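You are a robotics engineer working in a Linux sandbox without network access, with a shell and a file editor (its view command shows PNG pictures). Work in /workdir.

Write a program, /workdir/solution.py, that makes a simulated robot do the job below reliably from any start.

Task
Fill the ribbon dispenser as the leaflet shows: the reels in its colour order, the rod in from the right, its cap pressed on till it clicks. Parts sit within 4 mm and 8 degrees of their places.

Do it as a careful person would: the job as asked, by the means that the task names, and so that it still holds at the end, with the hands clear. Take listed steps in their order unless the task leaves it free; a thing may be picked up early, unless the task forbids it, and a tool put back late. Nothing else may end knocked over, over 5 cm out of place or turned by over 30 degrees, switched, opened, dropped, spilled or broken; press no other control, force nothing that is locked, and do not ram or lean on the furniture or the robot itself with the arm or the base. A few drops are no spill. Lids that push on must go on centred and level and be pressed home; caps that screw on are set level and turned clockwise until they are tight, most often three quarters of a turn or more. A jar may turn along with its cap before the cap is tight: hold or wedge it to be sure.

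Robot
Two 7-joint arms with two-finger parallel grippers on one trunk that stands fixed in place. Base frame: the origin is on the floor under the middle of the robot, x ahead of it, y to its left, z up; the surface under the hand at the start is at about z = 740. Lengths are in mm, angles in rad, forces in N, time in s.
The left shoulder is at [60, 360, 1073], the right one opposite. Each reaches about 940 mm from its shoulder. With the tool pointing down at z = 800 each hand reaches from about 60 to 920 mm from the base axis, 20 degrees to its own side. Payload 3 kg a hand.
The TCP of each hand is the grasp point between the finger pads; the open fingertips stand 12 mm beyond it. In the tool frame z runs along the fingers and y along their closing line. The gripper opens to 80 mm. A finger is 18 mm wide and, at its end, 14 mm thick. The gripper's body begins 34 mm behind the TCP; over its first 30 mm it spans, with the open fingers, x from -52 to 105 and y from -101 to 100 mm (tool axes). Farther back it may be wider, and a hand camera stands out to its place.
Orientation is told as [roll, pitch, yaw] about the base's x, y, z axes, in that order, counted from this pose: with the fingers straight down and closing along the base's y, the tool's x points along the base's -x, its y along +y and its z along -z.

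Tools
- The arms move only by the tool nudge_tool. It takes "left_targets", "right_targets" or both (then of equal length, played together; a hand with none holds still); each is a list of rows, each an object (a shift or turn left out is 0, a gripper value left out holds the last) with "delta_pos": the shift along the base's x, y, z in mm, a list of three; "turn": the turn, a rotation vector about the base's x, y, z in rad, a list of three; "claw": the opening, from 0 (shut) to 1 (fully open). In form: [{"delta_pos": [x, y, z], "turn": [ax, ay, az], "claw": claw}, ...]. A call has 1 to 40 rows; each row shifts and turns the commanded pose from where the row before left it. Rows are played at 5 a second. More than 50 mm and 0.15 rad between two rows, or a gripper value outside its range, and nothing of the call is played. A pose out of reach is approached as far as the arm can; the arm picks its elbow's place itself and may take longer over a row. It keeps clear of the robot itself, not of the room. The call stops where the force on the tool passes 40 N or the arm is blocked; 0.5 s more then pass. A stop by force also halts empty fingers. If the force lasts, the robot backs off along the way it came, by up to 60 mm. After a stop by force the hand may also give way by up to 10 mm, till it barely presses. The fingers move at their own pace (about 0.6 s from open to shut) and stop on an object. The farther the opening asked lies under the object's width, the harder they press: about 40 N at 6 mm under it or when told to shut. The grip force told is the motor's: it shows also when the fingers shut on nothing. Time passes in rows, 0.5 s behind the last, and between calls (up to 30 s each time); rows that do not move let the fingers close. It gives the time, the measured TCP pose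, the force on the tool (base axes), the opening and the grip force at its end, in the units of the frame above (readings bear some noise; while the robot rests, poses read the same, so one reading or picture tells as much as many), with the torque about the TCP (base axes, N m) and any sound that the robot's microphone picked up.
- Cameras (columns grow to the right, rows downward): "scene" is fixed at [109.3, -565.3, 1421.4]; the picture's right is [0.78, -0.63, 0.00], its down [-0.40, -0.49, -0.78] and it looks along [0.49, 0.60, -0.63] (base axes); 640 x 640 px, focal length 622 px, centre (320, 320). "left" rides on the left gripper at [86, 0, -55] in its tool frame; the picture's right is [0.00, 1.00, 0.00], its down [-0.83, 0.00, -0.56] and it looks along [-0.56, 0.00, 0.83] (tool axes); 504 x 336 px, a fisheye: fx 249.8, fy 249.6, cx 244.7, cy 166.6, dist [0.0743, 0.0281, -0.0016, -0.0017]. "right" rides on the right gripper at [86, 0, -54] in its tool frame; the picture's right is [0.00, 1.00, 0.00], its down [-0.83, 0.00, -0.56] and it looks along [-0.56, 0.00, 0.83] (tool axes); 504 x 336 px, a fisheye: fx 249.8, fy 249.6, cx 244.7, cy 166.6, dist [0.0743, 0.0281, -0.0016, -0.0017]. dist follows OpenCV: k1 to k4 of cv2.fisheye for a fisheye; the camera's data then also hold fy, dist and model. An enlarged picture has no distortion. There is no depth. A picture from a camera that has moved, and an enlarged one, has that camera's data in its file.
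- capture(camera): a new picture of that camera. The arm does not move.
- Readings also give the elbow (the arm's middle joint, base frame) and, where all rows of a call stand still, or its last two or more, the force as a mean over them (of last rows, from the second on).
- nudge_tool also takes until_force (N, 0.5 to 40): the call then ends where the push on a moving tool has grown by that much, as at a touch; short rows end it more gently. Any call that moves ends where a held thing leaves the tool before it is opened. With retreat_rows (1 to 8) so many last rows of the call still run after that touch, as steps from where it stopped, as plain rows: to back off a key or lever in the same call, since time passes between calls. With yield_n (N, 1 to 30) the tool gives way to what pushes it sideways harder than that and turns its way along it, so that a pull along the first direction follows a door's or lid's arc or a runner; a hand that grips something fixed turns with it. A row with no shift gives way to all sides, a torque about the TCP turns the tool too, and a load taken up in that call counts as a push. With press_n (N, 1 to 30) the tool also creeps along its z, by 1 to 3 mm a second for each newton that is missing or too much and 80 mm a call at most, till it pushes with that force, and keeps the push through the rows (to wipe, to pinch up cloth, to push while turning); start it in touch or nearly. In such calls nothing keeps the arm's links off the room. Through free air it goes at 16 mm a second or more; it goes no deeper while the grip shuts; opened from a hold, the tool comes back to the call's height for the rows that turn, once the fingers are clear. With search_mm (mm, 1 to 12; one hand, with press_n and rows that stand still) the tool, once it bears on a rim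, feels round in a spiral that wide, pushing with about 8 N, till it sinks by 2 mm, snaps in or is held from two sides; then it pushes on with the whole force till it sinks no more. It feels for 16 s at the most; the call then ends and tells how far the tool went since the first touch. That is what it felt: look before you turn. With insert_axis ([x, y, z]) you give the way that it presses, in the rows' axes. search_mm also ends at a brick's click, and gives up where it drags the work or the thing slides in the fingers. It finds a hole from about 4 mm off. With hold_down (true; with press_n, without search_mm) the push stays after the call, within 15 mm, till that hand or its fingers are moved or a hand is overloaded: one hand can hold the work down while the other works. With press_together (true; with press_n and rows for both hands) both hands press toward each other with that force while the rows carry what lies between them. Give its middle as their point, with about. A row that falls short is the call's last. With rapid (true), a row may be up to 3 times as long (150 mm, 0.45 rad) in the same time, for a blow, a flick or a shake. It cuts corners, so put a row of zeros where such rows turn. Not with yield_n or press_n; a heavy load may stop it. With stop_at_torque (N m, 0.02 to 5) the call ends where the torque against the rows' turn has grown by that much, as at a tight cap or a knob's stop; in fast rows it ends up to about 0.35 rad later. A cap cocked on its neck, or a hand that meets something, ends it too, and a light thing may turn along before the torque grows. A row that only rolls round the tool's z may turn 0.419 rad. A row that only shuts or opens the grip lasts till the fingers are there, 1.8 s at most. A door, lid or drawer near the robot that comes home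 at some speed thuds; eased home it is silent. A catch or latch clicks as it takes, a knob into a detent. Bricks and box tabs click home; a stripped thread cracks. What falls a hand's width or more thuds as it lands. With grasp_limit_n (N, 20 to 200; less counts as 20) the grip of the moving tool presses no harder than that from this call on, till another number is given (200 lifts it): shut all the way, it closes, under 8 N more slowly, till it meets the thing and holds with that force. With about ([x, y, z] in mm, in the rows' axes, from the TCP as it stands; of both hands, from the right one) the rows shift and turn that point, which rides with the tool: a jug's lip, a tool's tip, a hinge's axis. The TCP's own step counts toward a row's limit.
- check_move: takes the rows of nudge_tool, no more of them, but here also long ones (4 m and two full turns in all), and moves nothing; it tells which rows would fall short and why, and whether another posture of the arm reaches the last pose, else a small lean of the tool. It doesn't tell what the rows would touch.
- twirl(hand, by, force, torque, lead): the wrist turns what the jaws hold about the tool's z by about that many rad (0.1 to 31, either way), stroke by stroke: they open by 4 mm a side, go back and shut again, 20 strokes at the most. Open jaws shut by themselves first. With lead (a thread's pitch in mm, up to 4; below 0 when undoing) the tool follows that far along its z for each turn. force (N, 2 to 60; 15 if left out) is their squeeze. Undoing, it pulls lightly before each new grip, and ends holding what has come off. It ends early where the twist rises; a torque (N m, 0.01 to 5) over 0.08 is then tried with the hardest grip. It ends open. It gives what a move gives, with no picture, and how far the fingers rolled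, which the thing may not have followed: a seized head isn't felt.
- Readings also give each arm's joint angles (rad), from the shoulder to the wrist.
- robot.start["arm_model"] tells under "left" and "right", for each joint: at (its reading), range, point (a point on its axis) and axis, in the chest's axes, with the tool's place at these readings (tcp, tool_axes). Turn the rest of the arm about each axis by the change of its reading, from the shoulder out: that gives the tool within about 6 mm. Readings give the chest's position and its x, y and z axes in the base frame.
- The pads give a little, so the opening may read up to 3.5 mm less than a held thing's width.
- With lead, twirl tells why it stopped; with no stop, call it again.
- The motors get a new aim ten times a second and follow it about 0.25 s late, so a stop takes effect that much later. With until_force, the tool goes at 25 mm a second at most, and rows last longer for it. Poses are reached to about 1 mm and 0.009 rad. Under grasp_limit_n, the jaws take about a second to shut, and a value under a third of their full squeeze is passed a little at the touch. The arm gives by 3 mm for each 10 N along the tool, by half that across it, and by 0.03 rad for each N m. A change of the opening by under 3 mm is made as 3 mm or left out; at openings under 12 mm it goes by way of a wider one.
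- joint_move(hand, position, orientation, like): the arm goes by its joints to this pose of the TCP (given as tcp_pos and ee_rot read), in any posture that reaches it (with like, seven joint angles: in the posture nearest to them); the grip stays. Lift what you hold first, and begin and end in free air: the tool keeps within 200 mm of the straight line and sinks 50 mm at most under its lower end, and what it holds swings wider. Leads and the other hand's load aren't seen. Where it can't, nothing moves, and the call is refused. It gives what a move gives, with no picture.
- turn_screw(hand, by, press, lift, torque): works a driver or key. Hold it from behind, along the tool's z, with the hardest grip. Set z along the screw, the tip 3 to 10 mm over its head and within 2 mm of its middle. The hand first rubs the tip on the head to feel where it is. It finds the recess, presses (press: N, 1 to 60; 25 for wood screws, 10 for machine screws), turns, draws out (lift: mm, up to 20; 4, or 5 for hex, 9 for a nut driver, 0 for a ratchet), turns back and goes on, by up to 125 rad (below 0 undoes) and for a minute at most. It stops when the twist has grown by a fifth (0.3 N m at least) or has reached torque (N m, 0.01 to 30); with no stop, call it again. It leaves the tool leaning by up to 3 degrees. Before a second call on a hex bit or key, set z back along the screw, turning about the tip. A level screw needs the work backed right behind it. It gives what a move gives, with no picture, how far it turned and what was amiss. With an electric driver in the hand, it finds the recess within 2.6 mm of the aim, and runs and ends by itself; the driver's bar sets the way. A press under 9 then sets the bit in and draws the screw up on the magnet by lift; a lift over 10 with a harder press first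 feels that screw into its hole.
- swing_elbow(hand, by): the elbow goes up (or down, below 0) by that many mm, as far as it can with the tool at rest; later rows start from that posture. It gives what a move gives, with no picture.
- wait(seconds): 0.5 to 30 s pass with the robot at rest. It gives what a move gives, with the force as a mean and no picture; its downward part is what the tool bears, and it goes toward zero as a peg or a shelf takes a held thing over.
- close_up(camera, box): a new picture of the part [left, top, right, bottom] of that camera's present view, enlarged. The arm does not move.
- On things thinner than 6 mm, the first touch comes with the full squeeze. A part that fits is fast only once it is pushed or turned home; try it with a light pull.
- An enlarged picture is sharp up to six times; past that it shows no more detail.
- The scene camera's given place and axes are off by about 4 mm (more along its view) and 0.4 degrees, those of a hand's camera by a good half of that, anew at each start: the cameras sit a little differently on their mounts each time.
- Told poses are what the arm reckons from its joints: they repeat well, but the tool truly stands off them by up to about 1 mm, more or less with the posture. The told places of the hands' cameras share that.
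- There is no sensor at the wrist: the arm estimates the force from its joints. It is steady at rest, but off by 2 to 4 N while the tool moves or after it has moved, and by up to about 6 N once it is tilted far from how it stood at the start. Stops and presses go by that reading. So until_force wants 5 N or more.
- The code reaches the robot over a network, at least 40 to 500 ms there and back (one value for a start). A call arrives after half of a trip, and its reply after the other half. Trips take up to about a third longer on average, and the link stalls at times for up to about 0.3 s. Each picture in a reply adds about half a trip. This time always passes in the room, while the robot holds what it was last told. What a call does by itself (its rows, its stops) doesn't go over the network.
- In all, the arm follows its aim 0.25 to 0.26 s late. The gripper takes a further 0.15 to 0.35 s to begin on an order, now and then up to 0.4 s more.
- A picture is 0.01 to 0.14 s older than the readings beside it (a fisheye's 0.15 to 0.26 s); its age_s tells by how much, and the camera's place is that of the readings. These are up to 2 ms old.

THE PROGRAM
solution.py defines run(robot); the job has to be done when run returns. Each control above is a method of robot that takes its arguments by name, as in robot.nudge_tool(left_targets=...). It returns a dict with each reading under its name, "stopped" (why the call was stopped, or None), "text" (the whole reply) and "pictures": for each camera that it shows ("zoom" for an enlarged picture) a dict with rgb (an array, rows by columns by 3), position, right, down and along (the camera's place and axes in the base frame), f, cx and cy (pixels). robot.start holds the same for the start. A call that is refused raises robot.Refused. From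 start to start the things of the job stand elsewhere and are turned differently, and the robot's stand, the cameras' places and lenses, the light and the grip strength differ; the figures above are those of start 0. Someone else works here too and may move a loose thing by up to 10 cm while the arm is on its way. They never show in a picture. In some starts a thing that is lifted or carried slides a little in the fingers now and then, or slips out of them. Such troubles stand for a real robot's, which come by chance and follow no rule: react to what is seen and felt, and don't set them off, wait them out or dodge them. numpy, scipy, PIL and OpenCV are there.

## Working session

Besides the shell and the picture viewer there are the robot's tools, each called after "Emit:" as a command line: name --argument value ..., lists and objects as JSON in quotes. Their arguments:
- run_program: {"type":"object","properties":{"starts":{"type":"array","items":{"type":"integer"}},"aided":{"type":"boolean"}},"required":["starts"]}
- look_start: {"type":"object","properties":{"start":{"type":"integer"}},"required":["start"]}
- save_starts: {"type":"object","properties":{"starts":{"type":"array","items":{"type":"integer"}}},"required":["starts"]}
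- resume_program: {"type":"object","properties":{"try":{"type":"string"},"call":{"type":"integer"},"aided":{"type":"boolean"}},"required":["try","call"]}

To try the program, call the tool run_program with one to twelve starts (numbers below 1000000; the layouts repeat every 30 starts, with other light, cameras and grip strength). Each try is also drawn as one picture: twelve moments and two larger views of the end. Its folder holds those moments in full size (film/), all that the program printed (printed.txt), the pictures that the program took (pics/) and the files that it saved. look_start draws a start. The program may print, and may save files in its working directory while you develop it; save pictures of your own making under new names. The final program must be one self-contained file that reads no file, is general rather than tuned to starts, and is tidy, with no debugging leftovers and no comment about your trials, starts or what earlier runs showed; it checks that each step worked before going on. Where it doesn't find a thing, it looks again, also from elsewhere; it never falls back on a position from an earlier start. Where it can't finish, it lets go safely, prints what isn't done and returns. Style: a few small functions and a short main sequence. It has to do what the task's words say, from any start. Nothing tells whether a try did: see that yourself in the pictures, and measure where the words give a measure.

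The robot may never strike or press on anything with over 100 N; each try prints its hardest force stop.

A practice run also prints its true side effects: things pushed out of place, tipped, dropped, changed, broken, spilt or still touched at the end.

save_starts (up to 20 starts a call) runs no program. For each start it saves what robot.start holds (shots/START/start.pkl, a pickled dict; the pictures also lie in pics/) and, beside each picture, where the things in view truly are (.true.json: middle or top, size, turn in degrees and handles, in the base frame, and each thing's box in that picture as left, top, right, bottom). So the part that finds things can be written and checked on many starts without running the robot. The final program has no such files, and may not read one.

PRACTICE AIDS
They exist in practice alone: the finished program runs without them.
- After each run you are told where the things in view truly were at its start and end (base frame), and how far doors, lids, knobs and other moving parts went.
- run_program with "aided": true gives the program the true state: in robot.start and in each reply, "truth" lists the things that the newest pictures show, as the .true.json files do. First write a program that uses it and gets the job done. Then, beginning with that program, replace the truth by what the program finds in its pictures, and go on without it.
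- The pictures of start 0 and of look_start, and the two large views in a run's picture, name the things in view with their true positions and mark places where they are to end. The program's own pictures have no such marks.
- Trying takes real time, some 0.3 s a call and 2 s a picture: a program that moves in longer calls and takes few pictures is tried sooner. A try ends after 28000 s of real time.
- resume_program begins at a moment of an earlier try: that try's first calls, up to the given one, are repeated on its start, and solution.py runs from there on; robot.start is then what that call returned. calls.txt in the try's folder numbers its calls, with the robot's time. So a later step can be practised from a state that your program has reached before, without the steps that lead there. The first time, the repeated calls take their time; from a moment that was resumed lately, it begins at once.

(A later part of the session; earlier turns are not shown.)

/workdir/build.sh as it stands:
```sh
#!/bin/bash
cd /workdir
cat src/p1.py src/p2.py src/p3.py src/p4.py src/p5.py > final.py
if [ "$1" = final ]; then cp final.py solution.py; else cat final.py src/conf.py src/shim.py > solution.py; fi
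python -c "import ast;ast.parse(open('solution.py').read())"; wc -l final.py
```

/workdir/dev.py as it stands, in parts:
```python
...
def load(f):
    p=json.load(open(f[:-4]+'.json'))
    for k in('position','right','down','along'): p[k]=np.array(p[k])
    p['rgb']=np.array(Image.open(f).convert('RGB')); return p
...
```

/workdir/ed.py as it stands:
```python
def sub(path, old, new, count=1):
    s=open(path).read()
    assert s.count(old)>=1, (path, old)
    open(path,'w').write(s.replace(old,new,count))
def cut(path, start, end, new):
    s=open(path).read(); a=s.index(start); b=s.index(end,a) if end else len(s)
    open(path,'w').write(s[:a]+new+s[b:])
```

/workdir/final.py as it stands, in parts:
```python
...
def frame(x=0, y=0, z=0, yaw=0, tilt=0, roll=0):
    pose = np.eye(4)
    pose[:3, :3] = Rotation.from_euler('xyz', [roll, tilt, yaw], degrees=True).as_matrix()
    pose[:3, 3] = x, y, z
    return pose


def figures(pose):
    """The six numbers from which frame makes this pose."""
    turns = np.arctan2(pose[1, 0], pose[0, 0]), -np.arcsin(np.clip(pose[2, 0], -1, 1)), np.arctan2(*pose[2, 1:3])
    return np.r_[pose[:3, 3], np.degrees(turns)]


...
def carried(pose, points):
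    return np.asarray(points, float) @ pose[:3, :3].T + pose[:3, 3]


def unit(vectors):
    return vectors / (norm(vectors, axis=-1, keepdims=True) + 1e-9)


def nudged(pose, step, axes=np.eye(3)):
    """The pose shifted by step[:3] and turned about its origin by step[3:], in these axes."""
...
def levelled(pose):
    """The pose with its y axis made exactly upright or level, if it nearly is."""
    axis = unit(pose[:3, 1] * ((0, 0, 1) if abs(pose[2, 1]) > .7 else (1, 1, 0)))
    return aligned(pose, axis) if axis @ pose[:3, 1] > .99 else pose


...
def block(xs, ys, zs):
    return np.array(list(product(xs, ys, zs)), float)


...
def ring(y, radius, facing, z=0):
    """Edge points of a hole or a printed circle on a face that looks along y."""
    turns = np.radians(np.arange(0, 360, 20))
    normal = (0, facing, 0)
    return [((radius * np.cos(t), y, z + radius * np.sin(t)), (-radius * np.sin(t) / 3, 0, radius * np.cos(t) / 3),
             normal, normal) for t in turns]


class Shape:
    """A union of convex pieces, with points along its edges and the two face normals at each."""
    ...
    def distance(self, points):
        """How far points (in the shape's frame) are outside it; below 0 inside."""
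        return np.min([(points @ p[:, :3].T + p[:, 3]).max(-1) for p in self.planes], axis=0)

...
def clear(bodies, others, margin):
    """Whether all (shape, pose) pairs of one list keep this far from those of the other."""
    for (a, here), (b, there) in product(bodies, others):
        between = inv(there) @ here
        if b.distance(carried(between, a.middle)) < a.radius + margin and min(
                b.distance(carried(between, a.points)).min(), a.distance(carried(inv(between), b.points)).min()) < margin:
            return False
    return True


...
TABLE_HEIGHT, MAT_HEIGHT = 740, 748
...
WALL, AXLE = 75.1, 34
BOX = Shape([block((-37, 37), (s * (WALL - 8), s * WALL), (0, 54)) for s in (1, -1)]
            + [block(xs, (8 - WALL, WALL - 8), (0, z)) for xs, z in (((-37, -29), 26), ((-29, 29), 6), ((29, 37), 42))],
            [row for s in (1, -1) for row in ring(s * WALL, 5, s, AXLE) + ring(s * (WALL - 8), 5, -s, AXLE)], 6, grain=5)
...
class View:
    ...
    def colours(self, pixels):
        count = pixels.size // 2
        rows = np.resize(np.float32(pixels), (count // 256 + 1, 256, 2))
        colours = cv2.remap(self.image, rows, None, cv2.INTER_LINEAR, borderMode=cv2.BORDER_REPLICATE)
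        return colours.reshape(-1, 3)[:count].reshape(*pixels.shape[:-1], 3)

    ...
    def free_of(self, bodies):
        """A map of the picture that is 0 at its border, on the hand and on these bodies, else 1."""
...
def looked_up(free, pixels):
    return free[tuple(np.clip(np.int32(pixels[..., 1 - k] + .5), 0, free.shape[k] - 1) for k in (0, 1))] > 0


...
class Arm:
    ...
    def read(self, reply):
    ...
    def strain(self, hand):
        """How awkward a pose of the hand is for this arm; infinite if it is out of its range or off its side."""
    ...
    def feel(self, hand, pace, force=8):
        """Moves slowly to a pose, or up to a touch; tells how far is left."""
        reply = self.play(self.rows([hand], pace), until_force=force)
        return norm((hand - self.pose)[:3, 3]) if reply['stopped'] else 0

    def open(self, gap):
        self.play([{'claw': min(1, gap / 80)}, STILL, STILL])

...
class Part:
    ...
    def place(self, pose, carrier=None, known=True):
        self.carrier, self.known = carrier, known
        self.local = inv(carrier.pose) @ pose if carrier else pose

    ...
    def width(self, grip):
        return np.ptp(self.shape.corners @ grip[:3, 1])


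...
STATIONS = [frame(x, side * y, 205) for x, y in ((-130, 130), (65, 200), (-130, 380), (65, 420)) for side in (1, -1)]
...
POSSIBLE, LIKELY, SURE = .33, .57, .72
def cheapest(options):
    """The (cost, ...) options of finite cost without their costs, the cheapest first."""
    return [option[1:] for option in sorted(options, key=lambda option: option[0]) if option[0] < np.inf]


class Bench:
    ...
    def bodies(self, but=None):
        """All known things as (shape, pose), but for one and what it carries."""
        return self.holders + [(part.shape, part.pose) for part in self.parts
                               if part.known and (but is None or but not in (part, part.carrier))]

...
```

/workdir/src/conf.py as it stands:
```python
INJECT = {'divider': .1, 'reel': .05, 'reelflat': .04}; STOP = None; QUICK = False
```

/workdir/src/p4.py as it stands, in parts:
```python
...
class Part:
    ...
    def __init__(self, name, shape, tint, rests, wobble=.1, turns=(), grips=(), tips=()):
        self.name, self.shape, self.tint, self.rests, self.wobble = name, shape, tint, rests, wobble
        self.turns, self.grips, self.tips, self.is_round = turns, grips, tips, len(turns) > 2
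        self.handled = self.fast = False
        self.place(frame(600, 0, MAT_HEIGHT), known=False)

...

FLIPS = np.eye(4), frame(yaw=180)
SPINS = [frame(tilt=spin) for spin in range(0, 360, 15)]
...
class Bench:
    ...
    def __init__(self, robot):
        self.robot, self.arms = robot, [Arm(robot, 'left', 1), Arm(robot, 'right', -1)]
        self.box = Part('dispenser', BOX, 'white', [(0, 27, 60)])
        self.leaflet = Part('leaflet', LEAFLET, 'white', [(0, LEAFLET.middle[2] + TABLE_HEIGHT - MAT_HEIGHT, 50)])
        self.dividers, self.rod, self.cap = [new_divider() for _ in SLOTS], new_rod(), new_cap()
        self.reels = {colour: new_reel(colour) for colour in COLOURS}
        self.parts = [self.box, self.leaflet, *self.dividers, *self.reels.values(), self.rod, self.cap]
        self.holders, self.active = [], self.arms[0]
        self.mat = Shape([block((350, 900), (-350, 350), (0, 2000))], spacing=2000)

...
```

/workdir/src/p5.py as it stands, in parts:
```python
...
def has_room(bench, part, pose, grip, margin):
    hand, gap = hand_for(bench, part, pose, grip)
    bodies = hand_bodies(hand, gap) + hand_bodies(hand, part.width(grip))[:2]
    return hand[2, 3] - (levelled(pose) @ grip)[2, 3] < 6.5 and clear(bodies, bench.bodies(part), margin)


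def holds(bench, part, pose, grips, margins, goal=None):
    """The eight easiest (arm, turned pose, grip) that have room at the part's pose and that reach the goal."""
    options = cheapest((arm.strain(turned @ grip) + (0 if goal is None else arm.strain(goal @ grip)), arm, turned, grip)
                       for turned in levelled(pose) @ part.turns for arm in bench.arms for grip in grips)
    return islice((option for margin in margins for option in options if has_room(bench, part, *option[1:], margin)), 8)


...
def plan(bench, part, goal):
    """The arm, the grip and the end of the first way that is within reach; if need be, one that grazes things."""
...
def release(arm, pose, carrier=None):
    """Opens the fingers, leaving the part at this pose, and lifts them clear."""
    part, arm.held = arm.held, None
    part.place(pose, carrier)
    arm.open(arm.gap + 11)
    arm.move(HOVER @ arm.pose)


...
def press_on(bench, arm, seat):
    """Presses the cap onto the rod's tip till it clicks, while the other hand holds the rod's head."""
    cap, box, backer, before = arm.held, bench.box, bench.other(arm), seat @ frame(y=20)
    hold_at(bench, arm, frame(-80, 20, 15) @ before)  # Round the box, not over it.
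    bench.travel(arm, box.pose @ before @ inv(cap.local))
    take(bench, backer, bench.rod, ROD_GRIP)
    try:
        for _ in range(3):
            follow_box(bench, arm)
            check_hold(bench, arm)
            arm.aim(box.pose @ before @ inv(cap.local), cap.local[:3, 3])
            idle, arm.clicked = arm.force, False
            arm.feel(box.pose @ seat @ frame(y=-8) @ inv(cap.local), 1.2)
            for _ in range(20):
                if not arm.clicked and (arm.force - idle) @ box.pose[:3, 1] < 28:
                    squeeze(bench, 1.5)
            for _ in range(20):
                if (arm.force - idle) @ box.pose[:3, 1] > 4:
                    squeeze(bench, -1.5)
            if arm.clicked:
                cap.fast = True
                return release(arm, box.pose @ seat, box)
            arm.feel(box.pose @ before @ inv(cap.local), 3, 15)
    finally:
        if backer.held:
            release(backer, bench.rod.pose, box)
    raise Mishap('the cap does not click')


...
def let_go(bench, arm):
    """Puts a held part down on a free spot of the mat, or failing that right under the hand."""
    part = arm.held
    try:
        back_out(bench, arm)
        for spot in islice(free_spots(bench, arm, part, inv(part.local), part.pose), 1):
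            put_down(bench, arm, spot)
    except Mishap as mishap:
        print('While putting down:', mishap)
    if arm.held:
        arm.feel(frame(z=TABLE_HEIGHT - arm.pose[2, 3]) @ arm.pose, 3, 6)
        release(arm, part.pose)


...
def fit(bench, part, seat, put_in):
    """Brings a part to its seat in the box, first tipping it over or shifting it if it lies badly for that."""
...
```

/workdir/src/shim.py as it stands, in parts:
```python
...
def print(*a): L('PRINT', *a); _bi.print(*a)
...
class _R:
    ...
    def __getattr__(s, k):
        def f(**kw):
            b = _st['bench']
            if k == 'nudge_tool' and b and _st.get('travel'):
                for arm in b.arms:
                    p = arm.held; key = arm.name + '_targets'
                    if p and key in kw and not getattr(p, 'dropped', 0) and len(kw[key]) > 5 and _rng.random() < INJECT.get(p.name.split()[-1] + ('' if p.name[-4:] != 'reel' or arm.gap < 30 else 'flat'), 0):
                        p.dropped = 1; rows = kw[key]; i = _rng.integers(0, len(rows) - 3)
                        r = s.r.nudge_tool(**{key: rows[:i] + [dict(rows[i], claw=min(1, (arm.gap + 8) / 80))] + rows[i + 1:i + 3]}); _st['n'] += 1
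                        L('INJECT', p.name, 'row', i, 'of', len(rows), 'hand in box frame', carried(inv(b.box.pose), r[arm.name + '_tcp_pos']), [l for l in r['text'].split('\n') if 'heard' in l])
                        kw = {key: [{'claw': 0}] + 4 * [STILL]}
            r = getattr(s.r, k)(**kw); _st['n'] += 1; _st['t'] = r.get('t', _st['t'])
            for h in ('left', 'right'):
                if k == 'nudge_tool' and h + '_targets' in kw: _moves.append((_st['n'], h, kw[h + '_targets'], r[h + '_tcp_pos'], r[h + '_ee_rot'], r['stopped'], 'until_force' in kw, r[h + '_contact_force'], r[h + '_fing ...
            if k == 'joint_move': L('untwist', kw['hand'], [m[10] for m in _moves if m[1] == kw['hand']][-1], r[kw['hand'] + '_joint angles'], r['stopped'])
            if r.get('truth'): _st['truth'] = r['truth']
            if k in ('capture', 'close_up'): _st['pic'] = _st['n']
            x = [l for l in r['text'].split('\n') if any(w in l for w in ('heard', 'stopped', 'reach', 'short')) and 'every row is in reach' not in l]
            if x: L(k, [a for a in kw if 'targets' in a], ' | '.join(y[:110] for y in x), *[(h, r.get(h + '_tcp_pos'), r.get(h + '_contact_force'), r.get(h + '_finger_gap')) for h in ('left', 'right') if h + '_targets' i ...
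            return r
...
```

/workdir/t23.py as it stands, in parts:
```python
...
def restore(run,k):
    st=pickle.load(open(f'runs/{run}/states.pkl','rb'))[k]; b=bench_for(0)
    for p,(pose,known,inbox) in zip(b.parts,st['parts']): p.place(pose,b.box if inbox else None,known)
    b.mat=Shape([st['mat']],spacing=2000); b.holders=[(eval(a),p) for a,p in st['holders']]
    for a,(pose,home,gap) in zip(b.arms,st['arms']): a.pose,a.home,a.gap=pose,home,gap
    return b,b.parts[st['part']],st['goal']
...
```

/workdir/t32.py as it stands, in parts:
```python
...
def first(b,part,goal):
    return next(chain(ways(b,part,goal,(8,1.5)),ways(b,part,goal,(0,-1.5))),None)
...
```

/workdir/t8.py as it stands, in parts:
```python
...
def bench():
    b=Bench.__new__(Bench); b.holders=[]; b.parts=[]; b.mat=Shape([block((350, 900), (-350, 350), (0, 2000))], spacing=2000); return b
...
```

```bash
cd /workdir && cat src/conf.py && sed -n '/^def holds/,/^def take/p' src/p5.py
```

```text
INJECT = {'divider': .1, 'reel': .05, 'reelflat': .04}; STOP = None; QUICK = False
def holds(bench, part, pose, grips, margins, goal=None):
    """The eight easiest (arm, turned pose, grip) that have room at the part's pose and that reach the goal."""
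    options = cheapest((arm.strain(turned @ grip) + (0 if goal is None else arm.strain(goal @ grip)), arm, turned, grip)
                       for turned in levelled(pose) @ part.turns for arm in bench.arms for grip in grips)
    return islice((option for margin in margins for option in options if has_room(bench, part, *option[1:], margin)), 8)


def free_spots(bench, arm, part, grip, pose):
    """Poses spread over the mat, tilted like this one, where the arm can put the part; the easiest first."""
    places = block(np.arange(300, 900, 20), np.arange(-500, 500, 20), (MAT_HEIGHT,))
    lie = nudged(pose, -np.r_[pose[:2, 3], carried(pose, part.shape.corners)[:, 2].min()])
    spots = [(nudged(turn, place), (yaw, *place // 60)) for yaw in range(0, 360, 30)
             for turn in [frame(yaw=yaw) @ lie] for place in places[bench.mat.distance(places) < -35]]
    spots = cheapest((arm.strain(spot @ grip) + norm((spot - part.pose)[:2, 3]) / 80, spot, cell) for spot, cell in spots)
    others, served = bench.bodies(part), set()
    for margin, (spot, cell) in product((10, 4), spots):
        if (cell not in served and bench.mat.distance(carried(spot, part.shape.corners)).max() < -15
                and clear([(part.shape, spot)], others, 2 * margin) and has_room(bench, part, spot, grip, margin)):
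            served.add(cell)
            yield spot


def ways(bench, part, goal, margins):
    """Holds on a part with where they take it: to the goal; else upright to a free spot; else there as it is."""
    for hold in holds(bench, part, part.pose, part.grips, margins, goal):
        yield *hold, goal
    for arm, pose, grip in holds(bench, part, part.pose, part.tips, margins):
        spots = free_spots(bench, arm, part, grip, frame())
        for spot in islice((spot for spot in spots if any(holds(bench, part, spot, part.grips, margins, goal))), 2):
            yield arm, pose, grip, spot
    pinches = list(holds(bench, part, part.pose, list(part.pinches()), margins))
    for arm, pose, grip in pinches[::3]:
        for spot in free_spots(bench, arm, part, grip, pose):
            if any(chain(holds(bench, part, spot, part.grips, (8,), goal), holds(bench, part, spot, part.tips, (8,)))):
                yield arm, pose, grip, spot
                break
    for arm, pose, grip in pinches:
        for spot in islice(free_spots(bench, arm, part, grip, pose), 2):
            yield arm, pose, grip, spot


def plan(bench, part, goal):
    """The arm, the grip and the end of the first way that is within reach; if need be, one that grazes things."""
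    for arm, pose, grip, spot in chain(ways(bench, part, goal, (8, 1.5)), ways(bench, part, goal, (0, -1.5))):
        bench.use(arm)
        hand = hand_for(bench, part, pose, grip)[0]
        if arm.reaches(above(hand), hand, HOVER @ hand, HOVER @ spot @ grip, spot @ grip):
            part.place(pose)
            return arm, grip, spot
    part.place(part.pose, known=False)
    raise Mishap(f'there is no way to take the {part.name}')


def take(bench, arm, part, grip):
```

```bash
cd /workdir && cat > e4.py <<'E'
from ed import *
cut('src/p5.py', "def holds(", "def plan(", '''def holds(bench, part, pose, grips, margins, goal=None):
    """Each arm's six easiest (arm, turned pose, grip) that have room at the part's pose and that reach the goal."""
    options = cheapest((arm.strain(turned @ grip) + (0 if goal is None else arm.strain(goal @ grip)), arm, turned, grip)
                       for turned in levelled(pose) @ part.turns for arm in bench.arms for grip in grips)
    given = []
    for margin, (arm, turned, grip) in product(margins, options):
        if given.count(arm) < 6 and has_room(bench, part, turned, grip, margin):
            given.append(arm)
            yield arm, turned, grip


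def free_spots(bench, arm, part, grip, pose, near):
    """Poses spread over the mat, tilted like pose, where the arm can put the part; the nearest and easiest first."""
    places = block(np.arange(300, 900, 20), np.arange(-500, 500, 20), (MAT_HEIGHT,))
    lie = nudged(pose, -np.r_[pose[:2, 3], carried(pose, part.shape.corners)[:, 2].min()])
    spots = [(nudged(turn, place), (yaw, *place // 60)) for yaw in range(0, 360, 30)
             for turn in [frame(yaw=yaw) @ lie] for place in places[bench.mat.distance(places) < -35]]
    spots = cheapest((arm.strain(spot @ grip) + norm((spot - near)[:2, 3]) / 80, spot, cell) for spot, cell in spots)
    others, served = bench.bodies(part), set()
    for margin, (spot, cell) in product((10, 4), spots):
        if (cell not in served and bench.mat.distance(carried(spot, part.shape.corners)).max() < -15
                and clear([(part.shape, spot)], others, 2 * margin) and has_room(bench, part, spot, grip, margin)):
            served.add(cell)
            yield spot


def ways(bench, part, goal, margins):
    """Holds on a part with where they take it.

    That is the goal; else a spot where it stands upright; else one where it lies better; else one near the goal.
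    """
    for hold in holds(bench, part, part.pose, part.grips, margins, goal):
        yield *hold, goal
    for arm, pose, grip in holds(bench, part, part.pose, part.tips, margins):
        spots = free_spots(bench, arm, part, grip, frame(), pose)
        for spot in islice((spot for spot in spots if any(holds(bench, part, spot, part.grips, margins, goal))), 2):
            yield arm, pose, grip, spot
    pinches = list(holds(bench, part, part.pose, list(part.pinches()), margins))
    for arm, pose, grip in pinches[::3]:
        for spot in free_spots(bench, arm, part, grip, pose, pose):
            if any(chain(holds(bench, part, spot, part.grips, (8,), goal), holds(bench, part, spot, part.tips, (8,)))):
                yield arm, pose, grip, spot
                break
    for arm, pose, grip in pinches:
        for spot in islice(free_spots(bench, arm, part, grip, pose, goal), 2):
            yield arm, pose, grip, spot


''')
sub('src/p5.py', "inv(part.local), part.pose), 1)", "inv(part.local), part.pose, part.pose), 1)")
E
python e4.py && ./build.sh && (timeout 570 python t33.py 1 rup,rflat,od > /tmp/a1.txt &  timeout 570 python t33.py 2 cside,cup,cdown,rup > /tmp/a2.txt; wait); cat /tmp/a1.txt /tmp/a2.txt | sed 's/.*\] //; s/ [lr]/ /g; s/[0-9]*([0-9]*s)//g' | sort | uniq -c;  grep -h "LOOP\|NONE" /tmp/a1.txt /tmp/a2.txt
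```

```text
1240 final.py
      8 cdown goal
     10 cdown pinch goal
      1 cside NONE
      2 cside goal
      6 cside pinch goal
      3 cside pinch pinch pinch pinch pinch LOOP
      6 cside pinch tip goal
      4 cup pinch pinch pinch pinch pinch LOOP
      5 cup pinch tip goal
      9 cup tip goal
      7 od goal
      9 od pinch goal
      1 od pinch pinch goal
      1 od pinch pinch pinch pinch pinch LOOP
      1 rflat pinch tip goal
     18 rflat tip goal
     38 rup goal
024_start86 od [  8.  146.7  10.8 137.2  -0.   -2.5] od lpinch22(5s) lpinch22(5s) lpinch22(5s) lpinch22(5s) lpinch22(5s) LOOP
024_start69 cup [-145.9 -161.7    9.3 -136.5   -0.   -90. ] cup rpinch22(13s) rpinch22(19s) rpinch22(19s) rpinch22(19s) rpinch22(19s) LOOP
029_start107 cside [-103.8 -217.1   11.1 -150.3   -0.     0. ] cside rpinch18(7s) rpinch18(7s) rpinch18(7s) rpinch18(7s) rpinch18(7s) LOOP
029_start107 cup [-58.2  15.2   9.1 117.   -0.  -90. ] cup rpinch22(2s) rpinch22(19s) rpinch22(20s) rpinch22(20s) rpinch22(20s) LOOP
024_start78 cside [ 56.5 -85.   11.2  72.3  -0.    0. ] cside rpinch22(2s) rpinch22(8s) rpinch22(8s) rpinch22(8s) rpinch22(8s) LOOP
029_start115 cup [  -4.1  -91.7    9.  -175.1   -0.   -90. ] cup rpinch22(7s) rpinch22(18s) rpinch22(19s) rpinch22(20s) rpinch22(19s) LOOP
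029_start117 cside [-132.9 -159.3   11.   -27.1   -0.     0. ] cside rpinch22(8s) rpinch22(8s) rpinch22(8s) rpinch22(8s) rpinch22(8s) LOOP
024_start88 cside [54.1 44.8 10.5 32.9 -0.   0. ] cside NONE
024_start88 cup [ 44.6 -93.9   8.4 -63.9  -0.  -90. ] cup rpinch22(17s) rpinch22(18s) rpinch22(19s) rpinch22(18s) rpinch22(19s) LOOP
```

```bash
cd /workdir && cat > t34.py <<'E'
exec(open("t32.py").read().rsplit("if __name__",1)[0])
run='029_start117'
S=pickle.load(open(f'runs/{run}/states.pkl','rb')); k=[k for k,s in enumerate(S) if s['part']==12][0]
b,part,goal=restore(run,k)
part.place(b.box.pose@frame(-132.9,-159.3,11,-27.1))
for i in range(2):
    pinches = list(holds(b, part, part.pose, list(part.pinches()), (8,1.5)))
    for arm,pose,grip in pinches: print(arm.name,figures(pose@grip),part.width(grip),figures(pose))
    w=first(b,part,goal); print('->',w[0].name,figures(inv(b.box.pose)@w[3])); part.place(w[3])
print(figures(b.box.pose),[a.home[:3,3] for a in b.arms])
E
python t34.py | cut -c1-130 | head -40
```

```text
right [432.6 -94.8 774.9  65.1 -30.    0. ] 22.066000000000003 [436.2 -87.1 759.1 -24.9  -0.    0. ]
right [432.6 -94.8 774.9  65.1 -30.   -0. ] 22.066000000000006 [436.2 -87.1 759.1 155.1   0.  180. ]
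right [432.6 -94.9 774.9  65.1 -30.   -0. ] 22.066000000000003 [436.2 -87.1 759.1 -24.9  90.    0. ]
right [432.6 -94.9 774.9  65.1 -30.   -0. ] 22.066000000000003 [436.2 -87.1 759.1 155.1 -90.  180. ]
right [436.4 -96.6 774.4  56.6 -28.9  17.2] 22.066000000000003 [436.2 -87.1 759.1 -24.9  15.    0. ]
right [436.4 -96.6 774.4  56.6 -28.9  17.2] 22.066000000000006 [436.2 -87.1 759.1 155.1 -15.  180. ]
-> right [ -88.9 -153.8   11.  -117.1   -0.     0. ]
right [476.5 -78.4 768.3 -24.9 -30.   -0. ] 22.066000000000003 [ 480.   -80.   759.  -114.9   90.     0. ]
right [476.5 -78.4 768.3 -24.9 -30.   -0. ] 22.066000000000006 [480.  -80.  759.   65.1   0.  180. ]
right [476.5 -78.4 768.3 -24.9 -30.   -0. ] 22.066000000000003 [480.  -80.  759.   65.1 -90.  180. ]
right [476.5 -78.4 768.3 -24.9 -30.    0. ] 22.066000000000003 [ 480.   -80.   759.  -114.9   -0.     0. ]
right [472.3 -76.4 774.9 -24.9 -30.   -0. ] 22.066000000000006 [480.  -80.  759.   65.1   0.  180. ]
right [472.3 -76.4 774.9 -24.9 -30.    0. ] 22.066000000000003 [ 480.   -80.   759.  -114.9   -0.     0. ]
-> right [ -88.9 -153.8   11.  -117.1   90.     0. ]
[563.   77.  748.1   2.2  -0.    0. ] [array([ 520. ,  477.5, 1020. ]), array([ 520. , -322.5, 1020. ])]
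```

```bash
cd /workdir && cat > e4.py <<'E'
from ed import *
p='src/p5.py'
sub(p, "def free_spots(bench, arm, part, grip, pose, near):", "def free_spots(bench, arm, part, grip, pose):")
sub(p, "tilted like pose, where", "tilted like this one, where")
sub(p, "norm((spot - near)[:2, 3])", "norm((spot - part.pose)[:2, 3])")
sub(p, "grip, frame(), pose)", "grip, frame())")
sub(p, "grip, pose, pose):", "grip, pose):")
sub(p, "inv(part.local), part.pose, part.pose), 1)", "inv(part.local), part.pose), 1)")
sub(p, "else one near the goal.", "else any free one.")
sub(p, """        for spot in islice(free_spots(bench, arm, part, grip, pose, goal), 2):
""", """        spots = free_spots(bench, arm, part, grip, pose)
        if min(arm.strain(goal @ final) for final in part.grips) == np.inf:  # Toward the arm that can put it in.
            spots = sorted(spots, key=lambda spot: arm.side * spot[1, 3])
        for spot in islice(spots, 2):
""")
E
python e4.py && ./build.sh && (timeout 570 python t33.py 1 rup,rflat,od > /tmp/a1.txt &  timeout 570 python t33.py 2 cside,cup,cdown,rup > /tmp/a2.txt; wait); cat /tmp/a1.txt /tmp/a2.txt | sed 's/.*\] //; s/ [lr]/ /g; s/[0-9]*([0-9]*s)//g' | sort | uniq -c;  grep -h "LOOP\|NONE" /tmp/a1.txt /tmp/a2.txt
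```

```text
1243 final.py
      8 cdown goal
     10 cdown pinch goal
      1 cside NONE
      2 cside goal
      6 cside pinch goal
      3 cside pinch pinch pinch pinch pinch LOOP
      6 cside pinch tip goal
      4 cup pinch pinch pinch pinch pinch LOOP
      5 cup pinch tip goal
      9 cup tip goal
      7 od goal
      9 od pinch goal
      2 od pinch pinch goal
      1 rflat pinch tip goal
     18 rflat tip goal
     38 rup goal
024_start69 cup [-145.9 -161.7    9.3 -136.5   -0.   -90. ] cup rpinch22(14s) rpinch22(20s) rpinch22(20s) rpinch22(20s) rpinch22(20s) LOOP
029_start107 cside [-103.8 -217.1   11.1 -150.3   -0.     0. ] cside rpinch18(7s) rpinch18(7s) rpinch18(7s) rpinch18(7s) rpinch18(7s) LOOP
029_start107 cup [-58.2  15.2   9.1 117.   -0.  -90. ] cup rpinch22(2s) rpinch22(20s) rpinch22(20s) rpinch22(20s) rpinch22(20s) LOOP
024_start78 cside [ 56.5 -85.   11.2  72.3  -0.    0. ] cside rpinch22(2s) rpinch22(8s) rpinch22(8s) rpinch22(7s) rpinch22(7s) LOOP
029_start115 cup [  -4.1  -91.7    9.  -175.1   -0.   -90. ] cup rpinch22(7s) rpinch22(18s) rpinch22(18s) rpinch22(18s) rpinch22(18s) LOOP
029_start117 cside [-132.9 -159.3   11.   -27.1   -0.     0. ] cside rpinch22(8s) rpinch22(8s) rpinch22(8s) rpinch22(8s) rpinch22(8s) LOOP
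024_start88 cside [54.1 44.8 10.5 32.9 -0.   0. ] cside NONE
024_start88 cup [ 44.6 -93.9   8.4 -63.9  -0.  -90. ] cup rpinch22(17s) rpinch22(19s) rpinch22(18s) rpinch22(18s) rpinch22(18s) LOOP
```

```bash
cd /workdir && sed -i 's/for i in range(2)/for i in range(3)/' t34.py && cat >> t34.py <<'E'
arm,pose,grip=pinches[0]
print([figures(inv(b.box.pose)@s)[[0,1,3]].round().tolist() for s in free_spots(b,arm,part,grip,pose) if figures(inv(b.box.pose)@s)[1]>-120])
E
python t34.py | cut -c1-900 | head -50
```

```text
right [432.6 -94.8 774.9  65.1 -30.    0. ] 22.066000000000003 [436.2 -87.1 759.1 -24.9  -0.    0. ]
right [432.6 -94.8 774.9  65.1 -30.   -0. ] 22.066000000000006 [436.2 -87.1 759.1 155.1   0.  180. ]
right [432.6 -94.9 774.9  65.1 -30.   -0. ] 22.066000000000003 [436.2 -87.1 759.1 -24.9  90.    0. ]
right [432.6 -94.9 774.9  65.1 -30.   -0. ] 22.066000000000003 [436.2 -87.1 759.1 155.1 -90.  180. ]
right [436.4 -96.6 774.4  56.6 -28.9  17.2] 22.066000000000003 [436.2 -87.1 759.1 -24.9  15.    0. ]
right [436.4 -96.6 774.4  56.6 -28.9  17.2] 22.066000000000006 [436.2 -87.1 759.1 155.1 -15.  180. ]
-> right [ -88.9 -153.8   11.  -117.1   -0.     0. ]
right [476.5 -78.4 768.3 -24.9 -30.   -0. ] 22.066000000000003 [ 480.   -80.   759.  -114.9   90.     0. ]
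right [476.5 -78.4 768.3 -24.9 -30.   -0. ] 22.066000000000006 [480.  -80.  759.   65.1   0.  180. ]
right [476.5 -78.4 768.3 -24.9 -30.   -0. ] 22.066000000000003 [480.  -80.  759.   65.1 -90.  180. ]
right [476.5 -78.4 768.3 -24.9 -30.    0. ] 22.066000000000003 [ 480.   -80.   759.  -114.9   -0.     0. ]
right [472.3 -76.4 774.9 -24.9 -30.   -0. ] 22.066000000000006 [480.  -80.  759.   65.1   0.  180. ]
right [472.3 -76.4 774.9 -24.9 -30.    0. ] 22.066000000000003 [ 480.   -80.   759.  -114.9   -0.     0. ]
-> right [ -88.9 -153.8   11.  -117.1   90.     0. ]
right [476.5 -78.4 768.3 -24.9 -30.   -0. ] 22.066000000000006 [480.  -80.  759.   65.1   0.  180. ]
right [476.5 -78.4 768.3 -24.9 -30.   -0. ] 22.066000000000003 [ 480.   -80.   759.  -114.9   90.     0. ]
right [476.5 -78.4 768.3 -24.9 -30.   -0. ] 22.066000000000003 [480.  -80.  759.   65.1 -90.  180. ]
right [476.5 -78.4 768.3 -24.9 -30.   -0. ] 22.066000000000003 [ 480.   -80.   759.  -114.9   -0.     0. ]
right [472.3 -76.4 774.9 -24.9 -30.   -0. ] 22.066000000000006 [480.  -80.  759.   65.1   0.  180. ]
right [472.3 -76.4 774.9 -24.9 -30.   -0. ] 22.066000000000003 [ 480.   -80.   759.  -114.9   -0.     0. ]
-> right [ -88.9 -153.8   11.    62.9    0.   180. ]
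[563.   77.  748.1   2.2  -0.    0. ] [array([ 520. ,  477.5, 1020. ]), array([ 520. , -322.5, 1020. ])]
[[-86.0, -74.0, 93.0], [-106.0, -73.0, 93.0], [-86.0, -74.0, 63.0], [-106.0, -73.0, 63.0], [-107.0, -93.0, 123.0], [-86.0, -74.0, 123.0], [-106.0, -73.0, 123.0], [-84.0, -14.0, 93.0], [-104.0, -13.0, 93.0], [-67.0, -115.0, 153.0], [-147.0, -92.0, 33.0], [-104.0, -13.0, 63.0], [-126.0, -72.0, 33.0], [-84.0, -14.0, 123.0], [-104.0, -13.0, 123.0], [-107.0, -93.0, 153.0], [-83.0, 6.0, 63.0], [-86.0, -74.0, 153.0], [-106.0, -73.0, 153.0], [-81.0, 46.0, 93.0], [-101.0, 47.0, 93.0], [-124.0, -12.0, 33.0], [-81.0, 46.0, 63.0], [-101.0, 47.0, 63.0], [-101.0, 47.0, 123.0], [-144.0, -12.0, 153.0], [-107.0, -93.0, -177.0], [-145.0, -52.0, 3.0], [-58.0, 125.0, 93.0], [-141.0, 48.0, 153.0], [-144.0, -12.0, 3.0], [-139.0, 108.0, 153.0], [-140.0, 88.0, -147.0], [-139.0, 108.0, -147.0], [-107.0, -93.0, 93.0], [-107.0, -93.0, 63.0], [-81.0, 46.0, 123.0], [-147.0, -92.0, 3.0], [-99.0, 107.0, 93.0], [-79.0,
```

```bash
cd /workdir && cat > e4.py <<'E'
from ed import *
p='src/p5.py'
cut(p, "    pinches = list(holds(", "def plan(", """    pinches = list(holds(bench, part, part.pose, list(part.pinches()), margins))
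    able = [arm for arm in bench.arms if min(arm.strain(goal @ grip) for grip in part.grips) < np.inf]
    for arm, pose, grip in pinches[::3]:
        for spot in free_spots(bench, arm, part, grip, pose):
            onward = chain(holds(bench, part, spot, part.grips, (8,), goal), holds(bench, part, spot, part.tips, (8,)))
            if any(hold[0] in able for hold in onward):
                yield arm, pose, grip, spot
                break
    for arm, pose, grip in pinches:
        spots = free_spots(bench, arm, part, grip, pose)
        for spot in islice(spots if arm in able else sorted(spots, key=lambda spot: arm.side * spot[1, 3]), 2):
            yield arm, pose, grip, spot


""")
sub(p, "else any free one.", "else any free one,\n    toward the arm that can put it in.")
E
python e4.py && ./build.sh && (timeout 570 python t33.py 1 rup,rflat,od > /tmp/a1.txt &  timeout 570 python t33.py 2 cside,cup,cdown,rup > /tmp/a2.txt; wait); cat /tmp/a1.txt /tmp/a2.txt | sed 's/.*\] //; s/ [lr]/ /g; s/[0-9]*([0-9]*s)//g' | sort | uniq -c;  grep -h "LOOP\|NONE" /tmp/a1.txt /tmp/a2.txt
```

```text
1244 final.py
      8 cdown goal
     10 cdown pinch goal
      1 cside NONE
      2 cside goal
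      7 cside pinch goal
      8 cside pinch tip goal
      9 cup pinch tip goal
      9 cup tip goal
      7 od goal
      9 od pinch goal
      2 od pinch pinch goal
      1 rflat pinch tip goal
     18 rflat tip goal
     38 rup goal
024_start88 cside [54.1 44.8 10.5 32.9 -0.   0. ] cside NONE
```

```bash
cd /workdir && cat > e4.py <<'E'
from ed import *
p='src/p5.py'
sub(p, """            if arm.clicked:
                cap.fast = True
                return release(arm, box.pose @ seat, box)
            arm.feel(box.pose @ before @ inv(cap.local), 3, 15)
""", """            ready = box.pose @ before @ inv(cap.local)
            if arm.clicked or arm.feel(ready, 1, 6) > 14:  # If no click is heard, a light pull tells.
                cap.fast = True
                return release(arm, box.pose @ seat, box)
            arm.feel(ready, 3, 15)
""")
p='src/p4.py'
sub(p, "self.place(frame(600, 0, MAT_HEIGHT), known=False)", "self.place(MID_REACH, known=False)")
sub(p, "FLIPS = np.eye(4), frame(yaw=180)", "MID_REACH = frame(600, 0, MAT_HEIGHT)  # The search for a thing that has not been seen yet spreads out from here.\nFLIPS = np.eye(4), frame(yaw=180)")
sub(p, "self.mat = Shape([block((350, 900), (-350, 350), (0, 2000))], spacing=2000)", "self.mat = Shape([block((0, 1200), (-900, 900), (0, 2000))], spacing=2000)  # Anywhere, till it is seen.")
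s='src/shim.py'
sub(s, "            if r.get('truth')", "            if INJECT.get('deaf'): r['text'] = r['text'].replace('snap', 'xxx').replace('click', 'xxx')\n            if r.get('truth')")
E
python e4.py && python - <<'E'
import pickle
S=pickle.load(open('/workdir/runs/029_start105/states.pkl','rb')); print([(k,s['n'],s['part']) for k,s in enumerate(S)][-3:])
E
./build.sh; awk 'length>120{print FILENAME":"FNR": "length}' src/p[1-5].py
```

```text
[(13, 415, 10), (14, 435, 11), (15, 535, 12)]
1246 final.py
src/p1.py:155: 122
src/p1.py:170: 121
src/p2.py:138: 127
src/p2.py:139: 123
src/p2.py:234: 121
src/p2.py:248: 123
src/p2.py:259: 125
src/p4.py:169: 122
src/p4.py:195: 121
src/p5.py:35: 121
src/p5.py:40: 122
```

```bash
cd /workdir && printf "\n\nINJECT = {'deaf': 1}; STOP = None; QUICK = True; RESUME = ('029_start105', 15)\n" > src/conf.py && ./build.sh
```

```text
1246 final.py
```

Emit:
resume_program --try "029_start105" --call 535 --aided true

```text
start 105: the program ran to its end; ended at 896 s after 65 calls; force stops 0; side effects: none; picture: runs/030_start105/film.png
truly, at the start (base frame, mm): divider middle [435.0, 205.0, 771.0], turned -90.0 degrees; divider middle [435.0, 163.0, 771.0], turned -90.0 degrees; divider middle [435.0, 121.0, 771.0], turned -90.0 degrees; divider middle [435.0, 79.0, 771.0], turned -90.0 degrees; ribbon reel middle [742.0, -304.0, 750.0], turned 119.0 degrees; ribbon reel middle [625.0, 95.0, 758.0], turned -90.0 degrees; ribbon reel middle [544.0, 193.0, 758.0], turned 73.0 degrees; ribbon reel middle [597.0, -232.0, 758.0], turned 115.0 degrees; ribbon reel middle [632.0, 248.0, 758.0], turned -96.0 degrees; wooden rod middle [435.0, -273.0, 764.0], turned -87.0 degrees; end cap middle [423.0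, -23.0, 757.0], turned -166.0 degrees; ribbon dispenser middle [560.0, -75.0, 775.0], turned -90.0 degrees; ribbon dispenser board middle [520.0, -75.0, 752.0], turned -90.0 degrees; ribbon dispenser leaflet middle [835.0, -13.0, 873.0], turned -88.0 degrees
truly, at the end (base frame, mm): divider middle [563.0, -113.0, 777.0], turned -89.0 degrees; divider middle [562.0, -85.0, 777.0], turned -89.0 degrees; divider middle [562.0, -58.0, 777.0], turned -89.0 degrees; divider middle [561.0, -30.0, 777.0], turned -89.0 degrees; ribbon reel middle [561.0, -17.0, 782.0], turned 1.0 degrees; ribbon reel middle [560.0, -44.0, 782.0], turned 1.0 degrees; ribbon reel middle [560.0, -72.0, 782.0], turned 1.0 degrees; ribbon reel middle [560.0, -99.0, 782.0], turned 0.0 degrees; ribbon reel middle [561.0, -126.0, 782.0], turned 0.0 degrees; wooden rod middle [562.0, -75.0, 781.0], turned -179.0 degrees; end cap middle [560.0, 12.0, 781.0], turned 1.0 degrees; ribbon dispenser middle [562.0, -72.0, 775.0], turned -89.0 degrees; ribbon dispenser board middle [520.0, -75.0, 752.0], turned -90.0 degrees; ribbon dispenser leaflet middle [835.0, -13.0, 873.0], turned -88.0 degrees
```

```bash
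cd /workdir && tail -48 runs/030_start105/log.txt | cut -c1-220
```

```text
[13 t811 cpu1]   aim [ 0.3 -0.3  0.1] [-0.  -0.4 -0. ]
[14 t815 cpu1]   feel left 0.0 [-0.1 -0.7 -0.3] F [ 2.5 -1.9  0.9]
[18 t820 cpu1]   aim [-0.1  0.4 -0.1] [-0.1 -0.1  0.1]
[19 t821 cpu1] took cap gap 21.0 [423.4 -22.  765.4  -0.1 -29.1   0.1]
[21 t828 cpu1] watch left ok pic 21 dispenser white q 0.91 at [563.3 -72.5 748.7   1.   -0.    0. ] moved 1.0 err [ 0.3 -0.5  0.7] (y-89.0 t0)
[22 t828 cpu1] hold pic 22 cap black q 0.87 at [481.2  48.7 798.6   0.7   0.8  -2. ] moved 1.9 err [ 0.2 -0.3  1.6] (y0.0 t90)
[22 t828 cpu1]   grip [-0.5  8.2 -1.1 89.9 58.8 -0.1] gap 21.0
[26 t838 cpu1] watch right ok pic 26 rod wood q 0.95 at [ 564.9 -156.8  781.9    0.9   -0.     1.8] moved 4.3 err [ 0.6 -0.8  3.4] (y-179.0 t90)
[27 t840 cpu1]   aim [-0.   0.1 -0.2] [-0.2 -0.2  0.1]
[28 t843 cpu1]   feel left 0.0 [ 0.3  0.3 -0.2] F [ 2.7 -2.8  4.4]
[32 t847 cpu1]   aim [-0.2 -0.3 -0.3] [-0.4  0.1  0. ]
[33 t849 cpu1] took rod gap 20.7 [ 564.6 -164.8  783.5  -89.7   45.1   -0.5]
[34 t849 cpu1] watch left ok pic 34 dispenser white q 0.94 at [562.9 -72.6 749.1   0.9   0.   -0.1] moved 0.6 err [-0.1 -0.6  1.1] (y-89.0 t0)
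[35 t849 cpu1] hold pic 35 cap black q 0.72 at [561.4  31.4 782.    0.6   0.9  -0.4] moved 0.2 err [0.4 0.4 1. ] (y-7.0 t88)
[35 t849 cpu1]   grip [-0.5  8.2 -1.  90.5 58.5 -0.1] gap 21.0
[36 t851 cpu1]   aim [ 0.4  0.1 -0.1] [ 0.1 -0.   0.1]
[37 t856 cpu1] nudge_tool ['left_targets'] stopped in row 23 (left hand): the force on the tool changed by as much as was asked; the commanded pose now l ('left', [561.2, 17.6, 782.3], [0.9, 3.3, -1.2], 21.0)
[37 t856 cpu1]   feel left 6.0 [0.1 6.  0.2] F [ 0.9  3.3 -1.2]
[38 t857 cpu1] squeeze 1.5 (array([561.4,  17.8, 782.3]), array([ 0.9,  5.7, -1.2])) (array([ 565.5, -168.3,  784.1]), array([ 1.7, -4.9,  4.4]))
[39 t859 cpu1] squeeze 1.5 (array([561.5,  17.6, 782.2]), array([ 0.8,  8.9, -1. ])) (array([ 565.3, -168.1,  784.2]), array([ 2. , -7.5,  4.2]))
[40 t860 cpu1] squeeze 1.5 (array([561.8,  17.8, 782.1]), array([ 0.7, 11.1, -1. ])) (array([ 566. , -167.9,  784.2]), array([  0.3, -10.4,   3.9]))
[41 t861 cpu2] nudge_tool ['left_targets', 'right_targets'] heard: xxx ('left', [562.2, 16.9, 782.0], [0.1, 13.4, -0.8], 20.8) ('right', [566.0, -167.9, 784.1], [1.2, -12.1, 4.3], 20.7)
[41 t861 cpu2] squeeze 1.5 (array([562.2,  16.9, 782. ]), array([ 0.1, 13.4, -0.8])) (array([ 566. , -167.9,  784.1]), array([  1.2, -12.1,   4.3]))
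[42 t863 cpu2] squeeze 1.5 (array([562.6,  17. , 782. ]), array([-0.3, 15.1, -0.9])) (array([ 566.5, -167.8,  784.4]), array([  0.9, -13.9,   4.2]))
[43 t864 cpu2] squeeze 1.5 (array([562.7,  17.2, 781.7]), array([-0.9, 16.9,  0.5])) (array([ 566.5, -167.5,  784.4]), array([  1. , -16.5,   4.2]))
[44 t866 cpu2] squeeze 1.5 (array([563.3,  17.1, 781.9]), array([-1.6, 21.1,  0.5])) (array([ 567.2, -167.9,  784.3]), array([  0.7, -20. ,   4.1]))
[45 t867 cpu2] squeeze 1.5 (array([563.3,  17.1, 781.8]), array([-1.3, 22.6,  0.2])) (array([ 567.2, -167.5,  784.4]), array([  1.6, -21.8,   3.9]))
[46 t868 cpu2] squeeze 1.5 (array([563.7,  16.2, 782.1]), array([-0.7, 24.6, -0.2])) (array([ 567.6, -166. ,  784.4]), array([  1.4, -23.5,   4.3]))
[47 t870 cpu2] squeeze 1.5 (array([564.2,  15.7, 781.7]), array([-1.1, 25.7, -0.1])) (array([ 567.6, -166.3,  784.5]), array([  1.9, -25.4,   4.4]))
[48 t871 cpu2] squeeze 1.5 (array([564.4,  15.9, 781.4]), array([-1. , 28.5, -1.2])) (array([ 567.8, -166.1,  784.3]), array([  1.8, -29.2,   4.9]))
[49 t872 cpu2] squeeze 1.5 (array([565.1,  15.5, 781.5]), array([-0.8, 30.7, -1.3])) (array([ 568.2, -166. ,  784.3]), array([  1.6, -31.5,   4.8]))
[50 t874 cpu2] squeeze 1.5 (array([564.9,  14.3, 781.4]), array([ 0.2, 31.4, -0.8])) (array([ 568.3, -165.8,  784.3]), array([  1.9, -32.7,   4.8]))
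[51 t875 cpu2] squeeze -1.5 (array([564.8,  14.5, 781.4]), array([ 0.1, 29.1, -1. ])) (array([ 568. , -165.6,  784.3]), array([  2.3, -30.4,   4.8]))
[52 t877 cpu2] squeeze -1.5 (array([564.2,  15. , 781.5]), array([ 0.1, 27. , -1.5])) (array([ 567.8, -165.1,  784.5]), array([  1.7, -28.5,   4.5]))
[53 t878 cpu2] squeeze -1.5 (array([564. ,  15. , 781.5]), array([-0.4, 24.4, -1.8])) (array([ 567.4, -165.1,  784.5]), array([  2. , -24.9,   4.7]))
[54 t879 cpu2] squeeze -1.5 (array([563.7,  15. , 781.5]), array([ 0.2, 21.4, -2.3])) (array([ 567.5, -165. ,  784.4]), array([  1.1, -22. ,   4.9]))
[55 t881 cpu2] squeeze -1.5 (array([563.6,  14.8, 781.6]), array([ 0.1, 18.9, -2.4])) (array([ 567. , -165.5,  784.3]), array([  2. , -19.2,   5. ]))
[56 t882 cpu2] squeeze -1.5 (array([563.2,  14.9, 781.6]), array([ 0.7, 16.3, -3. ])) (array([ 566.9, -165.3,  784.3]), array([  1.5, -17.4,   5.2]))
[57 t884 cpu2] squeeze -1.5 (array([562.3,  14.6, 781.6]), array([ 0.7, 13.1, -3.1])) (array([ 566.1, -165.7,  784.3]), array([  2. , -14.3,   5.6]))
[58 t885 cpu2] squeeze -1.5 (array([562. ,  15. , 781.5]), array([ 1.1,  9.6, -1.7])) (array([ 566.1, -165.4,  784.3]), array([  1.5, -12.2,   5.7]))
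[59 t886 cpu2] squeeze -1.5 (array([561.8,  14.5, 781.8]), array([ 0.4,  7.7, -3.1])) (array([ 565.7, -165.9,  784.2]), array([ 1.7, -9.2,  5.5]))
[60 t888 cpu2] squeeze -1.5 (array([561.5,  15. , 782. ]), array([ 0.4,  5. , -2.8])) (array([ 565.6, -165.3,  784.2]), array([ 1.6, -7.4,  5.5]))
[61 t890 cpu2] nudge_tool ['left_targets'] stopped in row 10 (left hand): the force on the tool changed by as much as was asked; the commanded pose now l ('left', [560.1, 18.8, 782.3], [-0.6, 0.3, -1.0], 21.1)
[61 t890 cpu2]   feel left 20.8 [ -0.5 -20.8   0.2] F [-0.6  0.3 -1. ]
[61 t890 cpu2] release [560.1  18.8 782.3  91.   58.6  -0.4] F [-0.6  0.3 -1. ]
[63 t893 cpu2] release [ 565.6 -165.3  784.2  -89.6   45.    -0.4] F [ 1.6 -7.4  5.5]
[65 t896 cpu2] SEATED cap [ 0.  84.1 34.  -0.  -0.   0. ] apart 0.0
[65 t896 cpu2] END real 546
```

```bash
cd /workdir && sed -i 's/arm.feel(ready, 1, 6) > 14/arm.feel(ready, 1, 12) > 13/' src/p5.py && for x in p1:155 p1:170 p2:138 p2:139 p2:234 p2:248 p2:259 p4:169 p4:195 p5:35 p5:40; do sed -n "${x#*:}p" src/${x%:*}.py; done
```

```text
                b.distance(carried(between, a.points)).min(), a.distance(carried(inv(between), b.points)).min()) < margin:
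            [row for s in (1, -1) for row in ring(s * WALL, 5, s, AXLE) + ring(s * (WALL - 8), 5, -s, AXLE)], 6, grain=5)
        support = np.minimum(self.strength / np.where(self.outline, .6, .35), 1) * np.exp(-.5 * (self.offset / tolerance) ** 2)
        inner, outer = (self.view.colours((self.pixels + k * self.side * self.normals)[self.outline]) for k in (-1.5, 1.5))
        telling += shown & against_mat & looked_up(view.free_of([body for body in bodies if body[0] is not BOX]), pixels)
    probes = np.vstack([shape.points[rim] - shape.middle + mm * unit(shape.first + shape.second)[rim] for mm in (-2.5, 6)])
        tries = states + random.normal(size=(20, count, 6)) * width * (1, 1, 1, 2, 2, 2) * (np.arange(20) > 0)[:, None, None]
        return sorted((fit for fit in fits if fit[1] > POSSIBLE and clear([(part.shape, fit[0])], self.bodies(part), -4)),
        for hand in sorted((self.box.pose @ station for station in STATIONS), key=lambda pose: norm(pose[:3, 3] - near)):
    """Poses spread over the mat, tilted like this one, where the arm can put the part; the nearest and easiest first."""
    spots = cheapest((arm.strain(spot @ grip) + norm((spot - part.pose)[:2, 3]) / 80, spot, cell) for spot, cell in spots)
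```

```bash
cd /workdir && cat > e4.py <<'E'
from ed import *
p='src/p1.py'
sub(p, """        if b.distance(carried(between, a.middle)) < a.radius + margin and min(
                b.distance(carried(between, a.points)).min(), a.distance(carried(inv(between), b.points)).min()) < margin:
""", """        if b.distance(carried(between, a.middle)) < a.radius + margin and (
                b.distance(carried(between, a.points)).min() < margin
                or a.distance(carried(inv(between), b.points)).min() < margin):
""")
sub(p, "ring(s * (WALL - 8), 5, -s, AXLE)], 6, grain=5)", "ring(s * (WALL - 8), 5, -s, AXLE)],\n            spacing=6, grain=5)")
p='src/p2.py'
sub(p, """        support = np.minimum(self.strength / np.where(self.outline, .6, .35), 1) * np.exp(-.5 * (self.offset / tolerance) ** 2)
        inner, outer = (self.view.colours((self.pixels + k * self.side * self.normals)[self.outline]) for k in (-1.5, 1.5))
""", """        support = np.minimum(self.strength / np.where(self.outline, .6, .35), 1)
        support *= np.exp(-.5 * (self.offset / tolerance) ** 2)
        pixels, across = self.pixels[self.outline], 1.5 * self.side * self.normals[self.outline]
        inner, outer = self.view.colours(pixels - across), self.view.colours(pixels + across)
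""")
sub(p, """        telling += shown & against_mat & looked_up(view.free_of([body for body in bodies if body[0] is not BOX]), pixels)
""", """        free = view.free_of([body for body in bodies if body[0] is not BOX])
        telling += shown & against_mat & looked_up(free, pixels)
""")
sub(p, """    probes = np.vstack([shape.points[rim] - shape.middle + mm * unit(shape.first + shape.second)[rim] for mm in (-2.5, 6)])
""", """    outward = unit(shape.first + shape.second)[rim]
    probes = np.vstack([shape.points[rim] - shape.middle + mm * outward for mm in (-2.5, 6)])
""")
sub(p, """        tries = states + random.normal(size=(20, count, 6)) * width * (1, 1, 1, 2, 2, 2) * (np.arange(20) > 0)[:, None, None]
""", """        tries = states + random.normal(size=(20, count, 6)) * width * (1, 1, 1, 2, 2, 2)
        tries[0] = states
""")
p='src/p4.py'
sub(p, """        return sorted((fit for fit in fits if fit[1] > POSSIBLE and clear([(part.shape, fit[0])], self.bodies(part), -4)),
                      key=lambda fit: -fit[1])
""", """        fits = [fit for fit in fits if fit[1] > POSSIBLE and clear([(part.shape, fit[0])], self.bodies(part), -4)]
        return sorted(fits, key=lambda fit: -fit[1])
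""")
sub(p, "sorted((self.box.pose @ station for station in STATIONS), key=", "sorted(self.box.pose @ STATIONS, key=")
p='src/p5.py'
sub(p, "Poses spread over the mat, tilted like this one, where the arm can put the part; the nearest and easiest first.", "Poses all over the mat, tilted like this one, where the arm can put the part; the near and easy first.")
sub(p, """    spots = cheapest((arm.strain(spot @ grip) + norm((spot - part.pose)[:2, 3]) / 80, spot, cell) for spot, cell in spots)
""", """    spots = cheapest((arm.strain(spot @ grip) + norm((spot - part.pose)[:2, 3]) / 80, spot, cell)
                     for spot, cell in spots)
""")
E
python e4.py && ./build.sh && awk 'length>120{print FILENAME":"FNR": "length}' src/p[1-5].py; python -m pyflakes final.py 2>&1 | head
```

```text
1254 final.py
python3.13: No module named pyflakes
```

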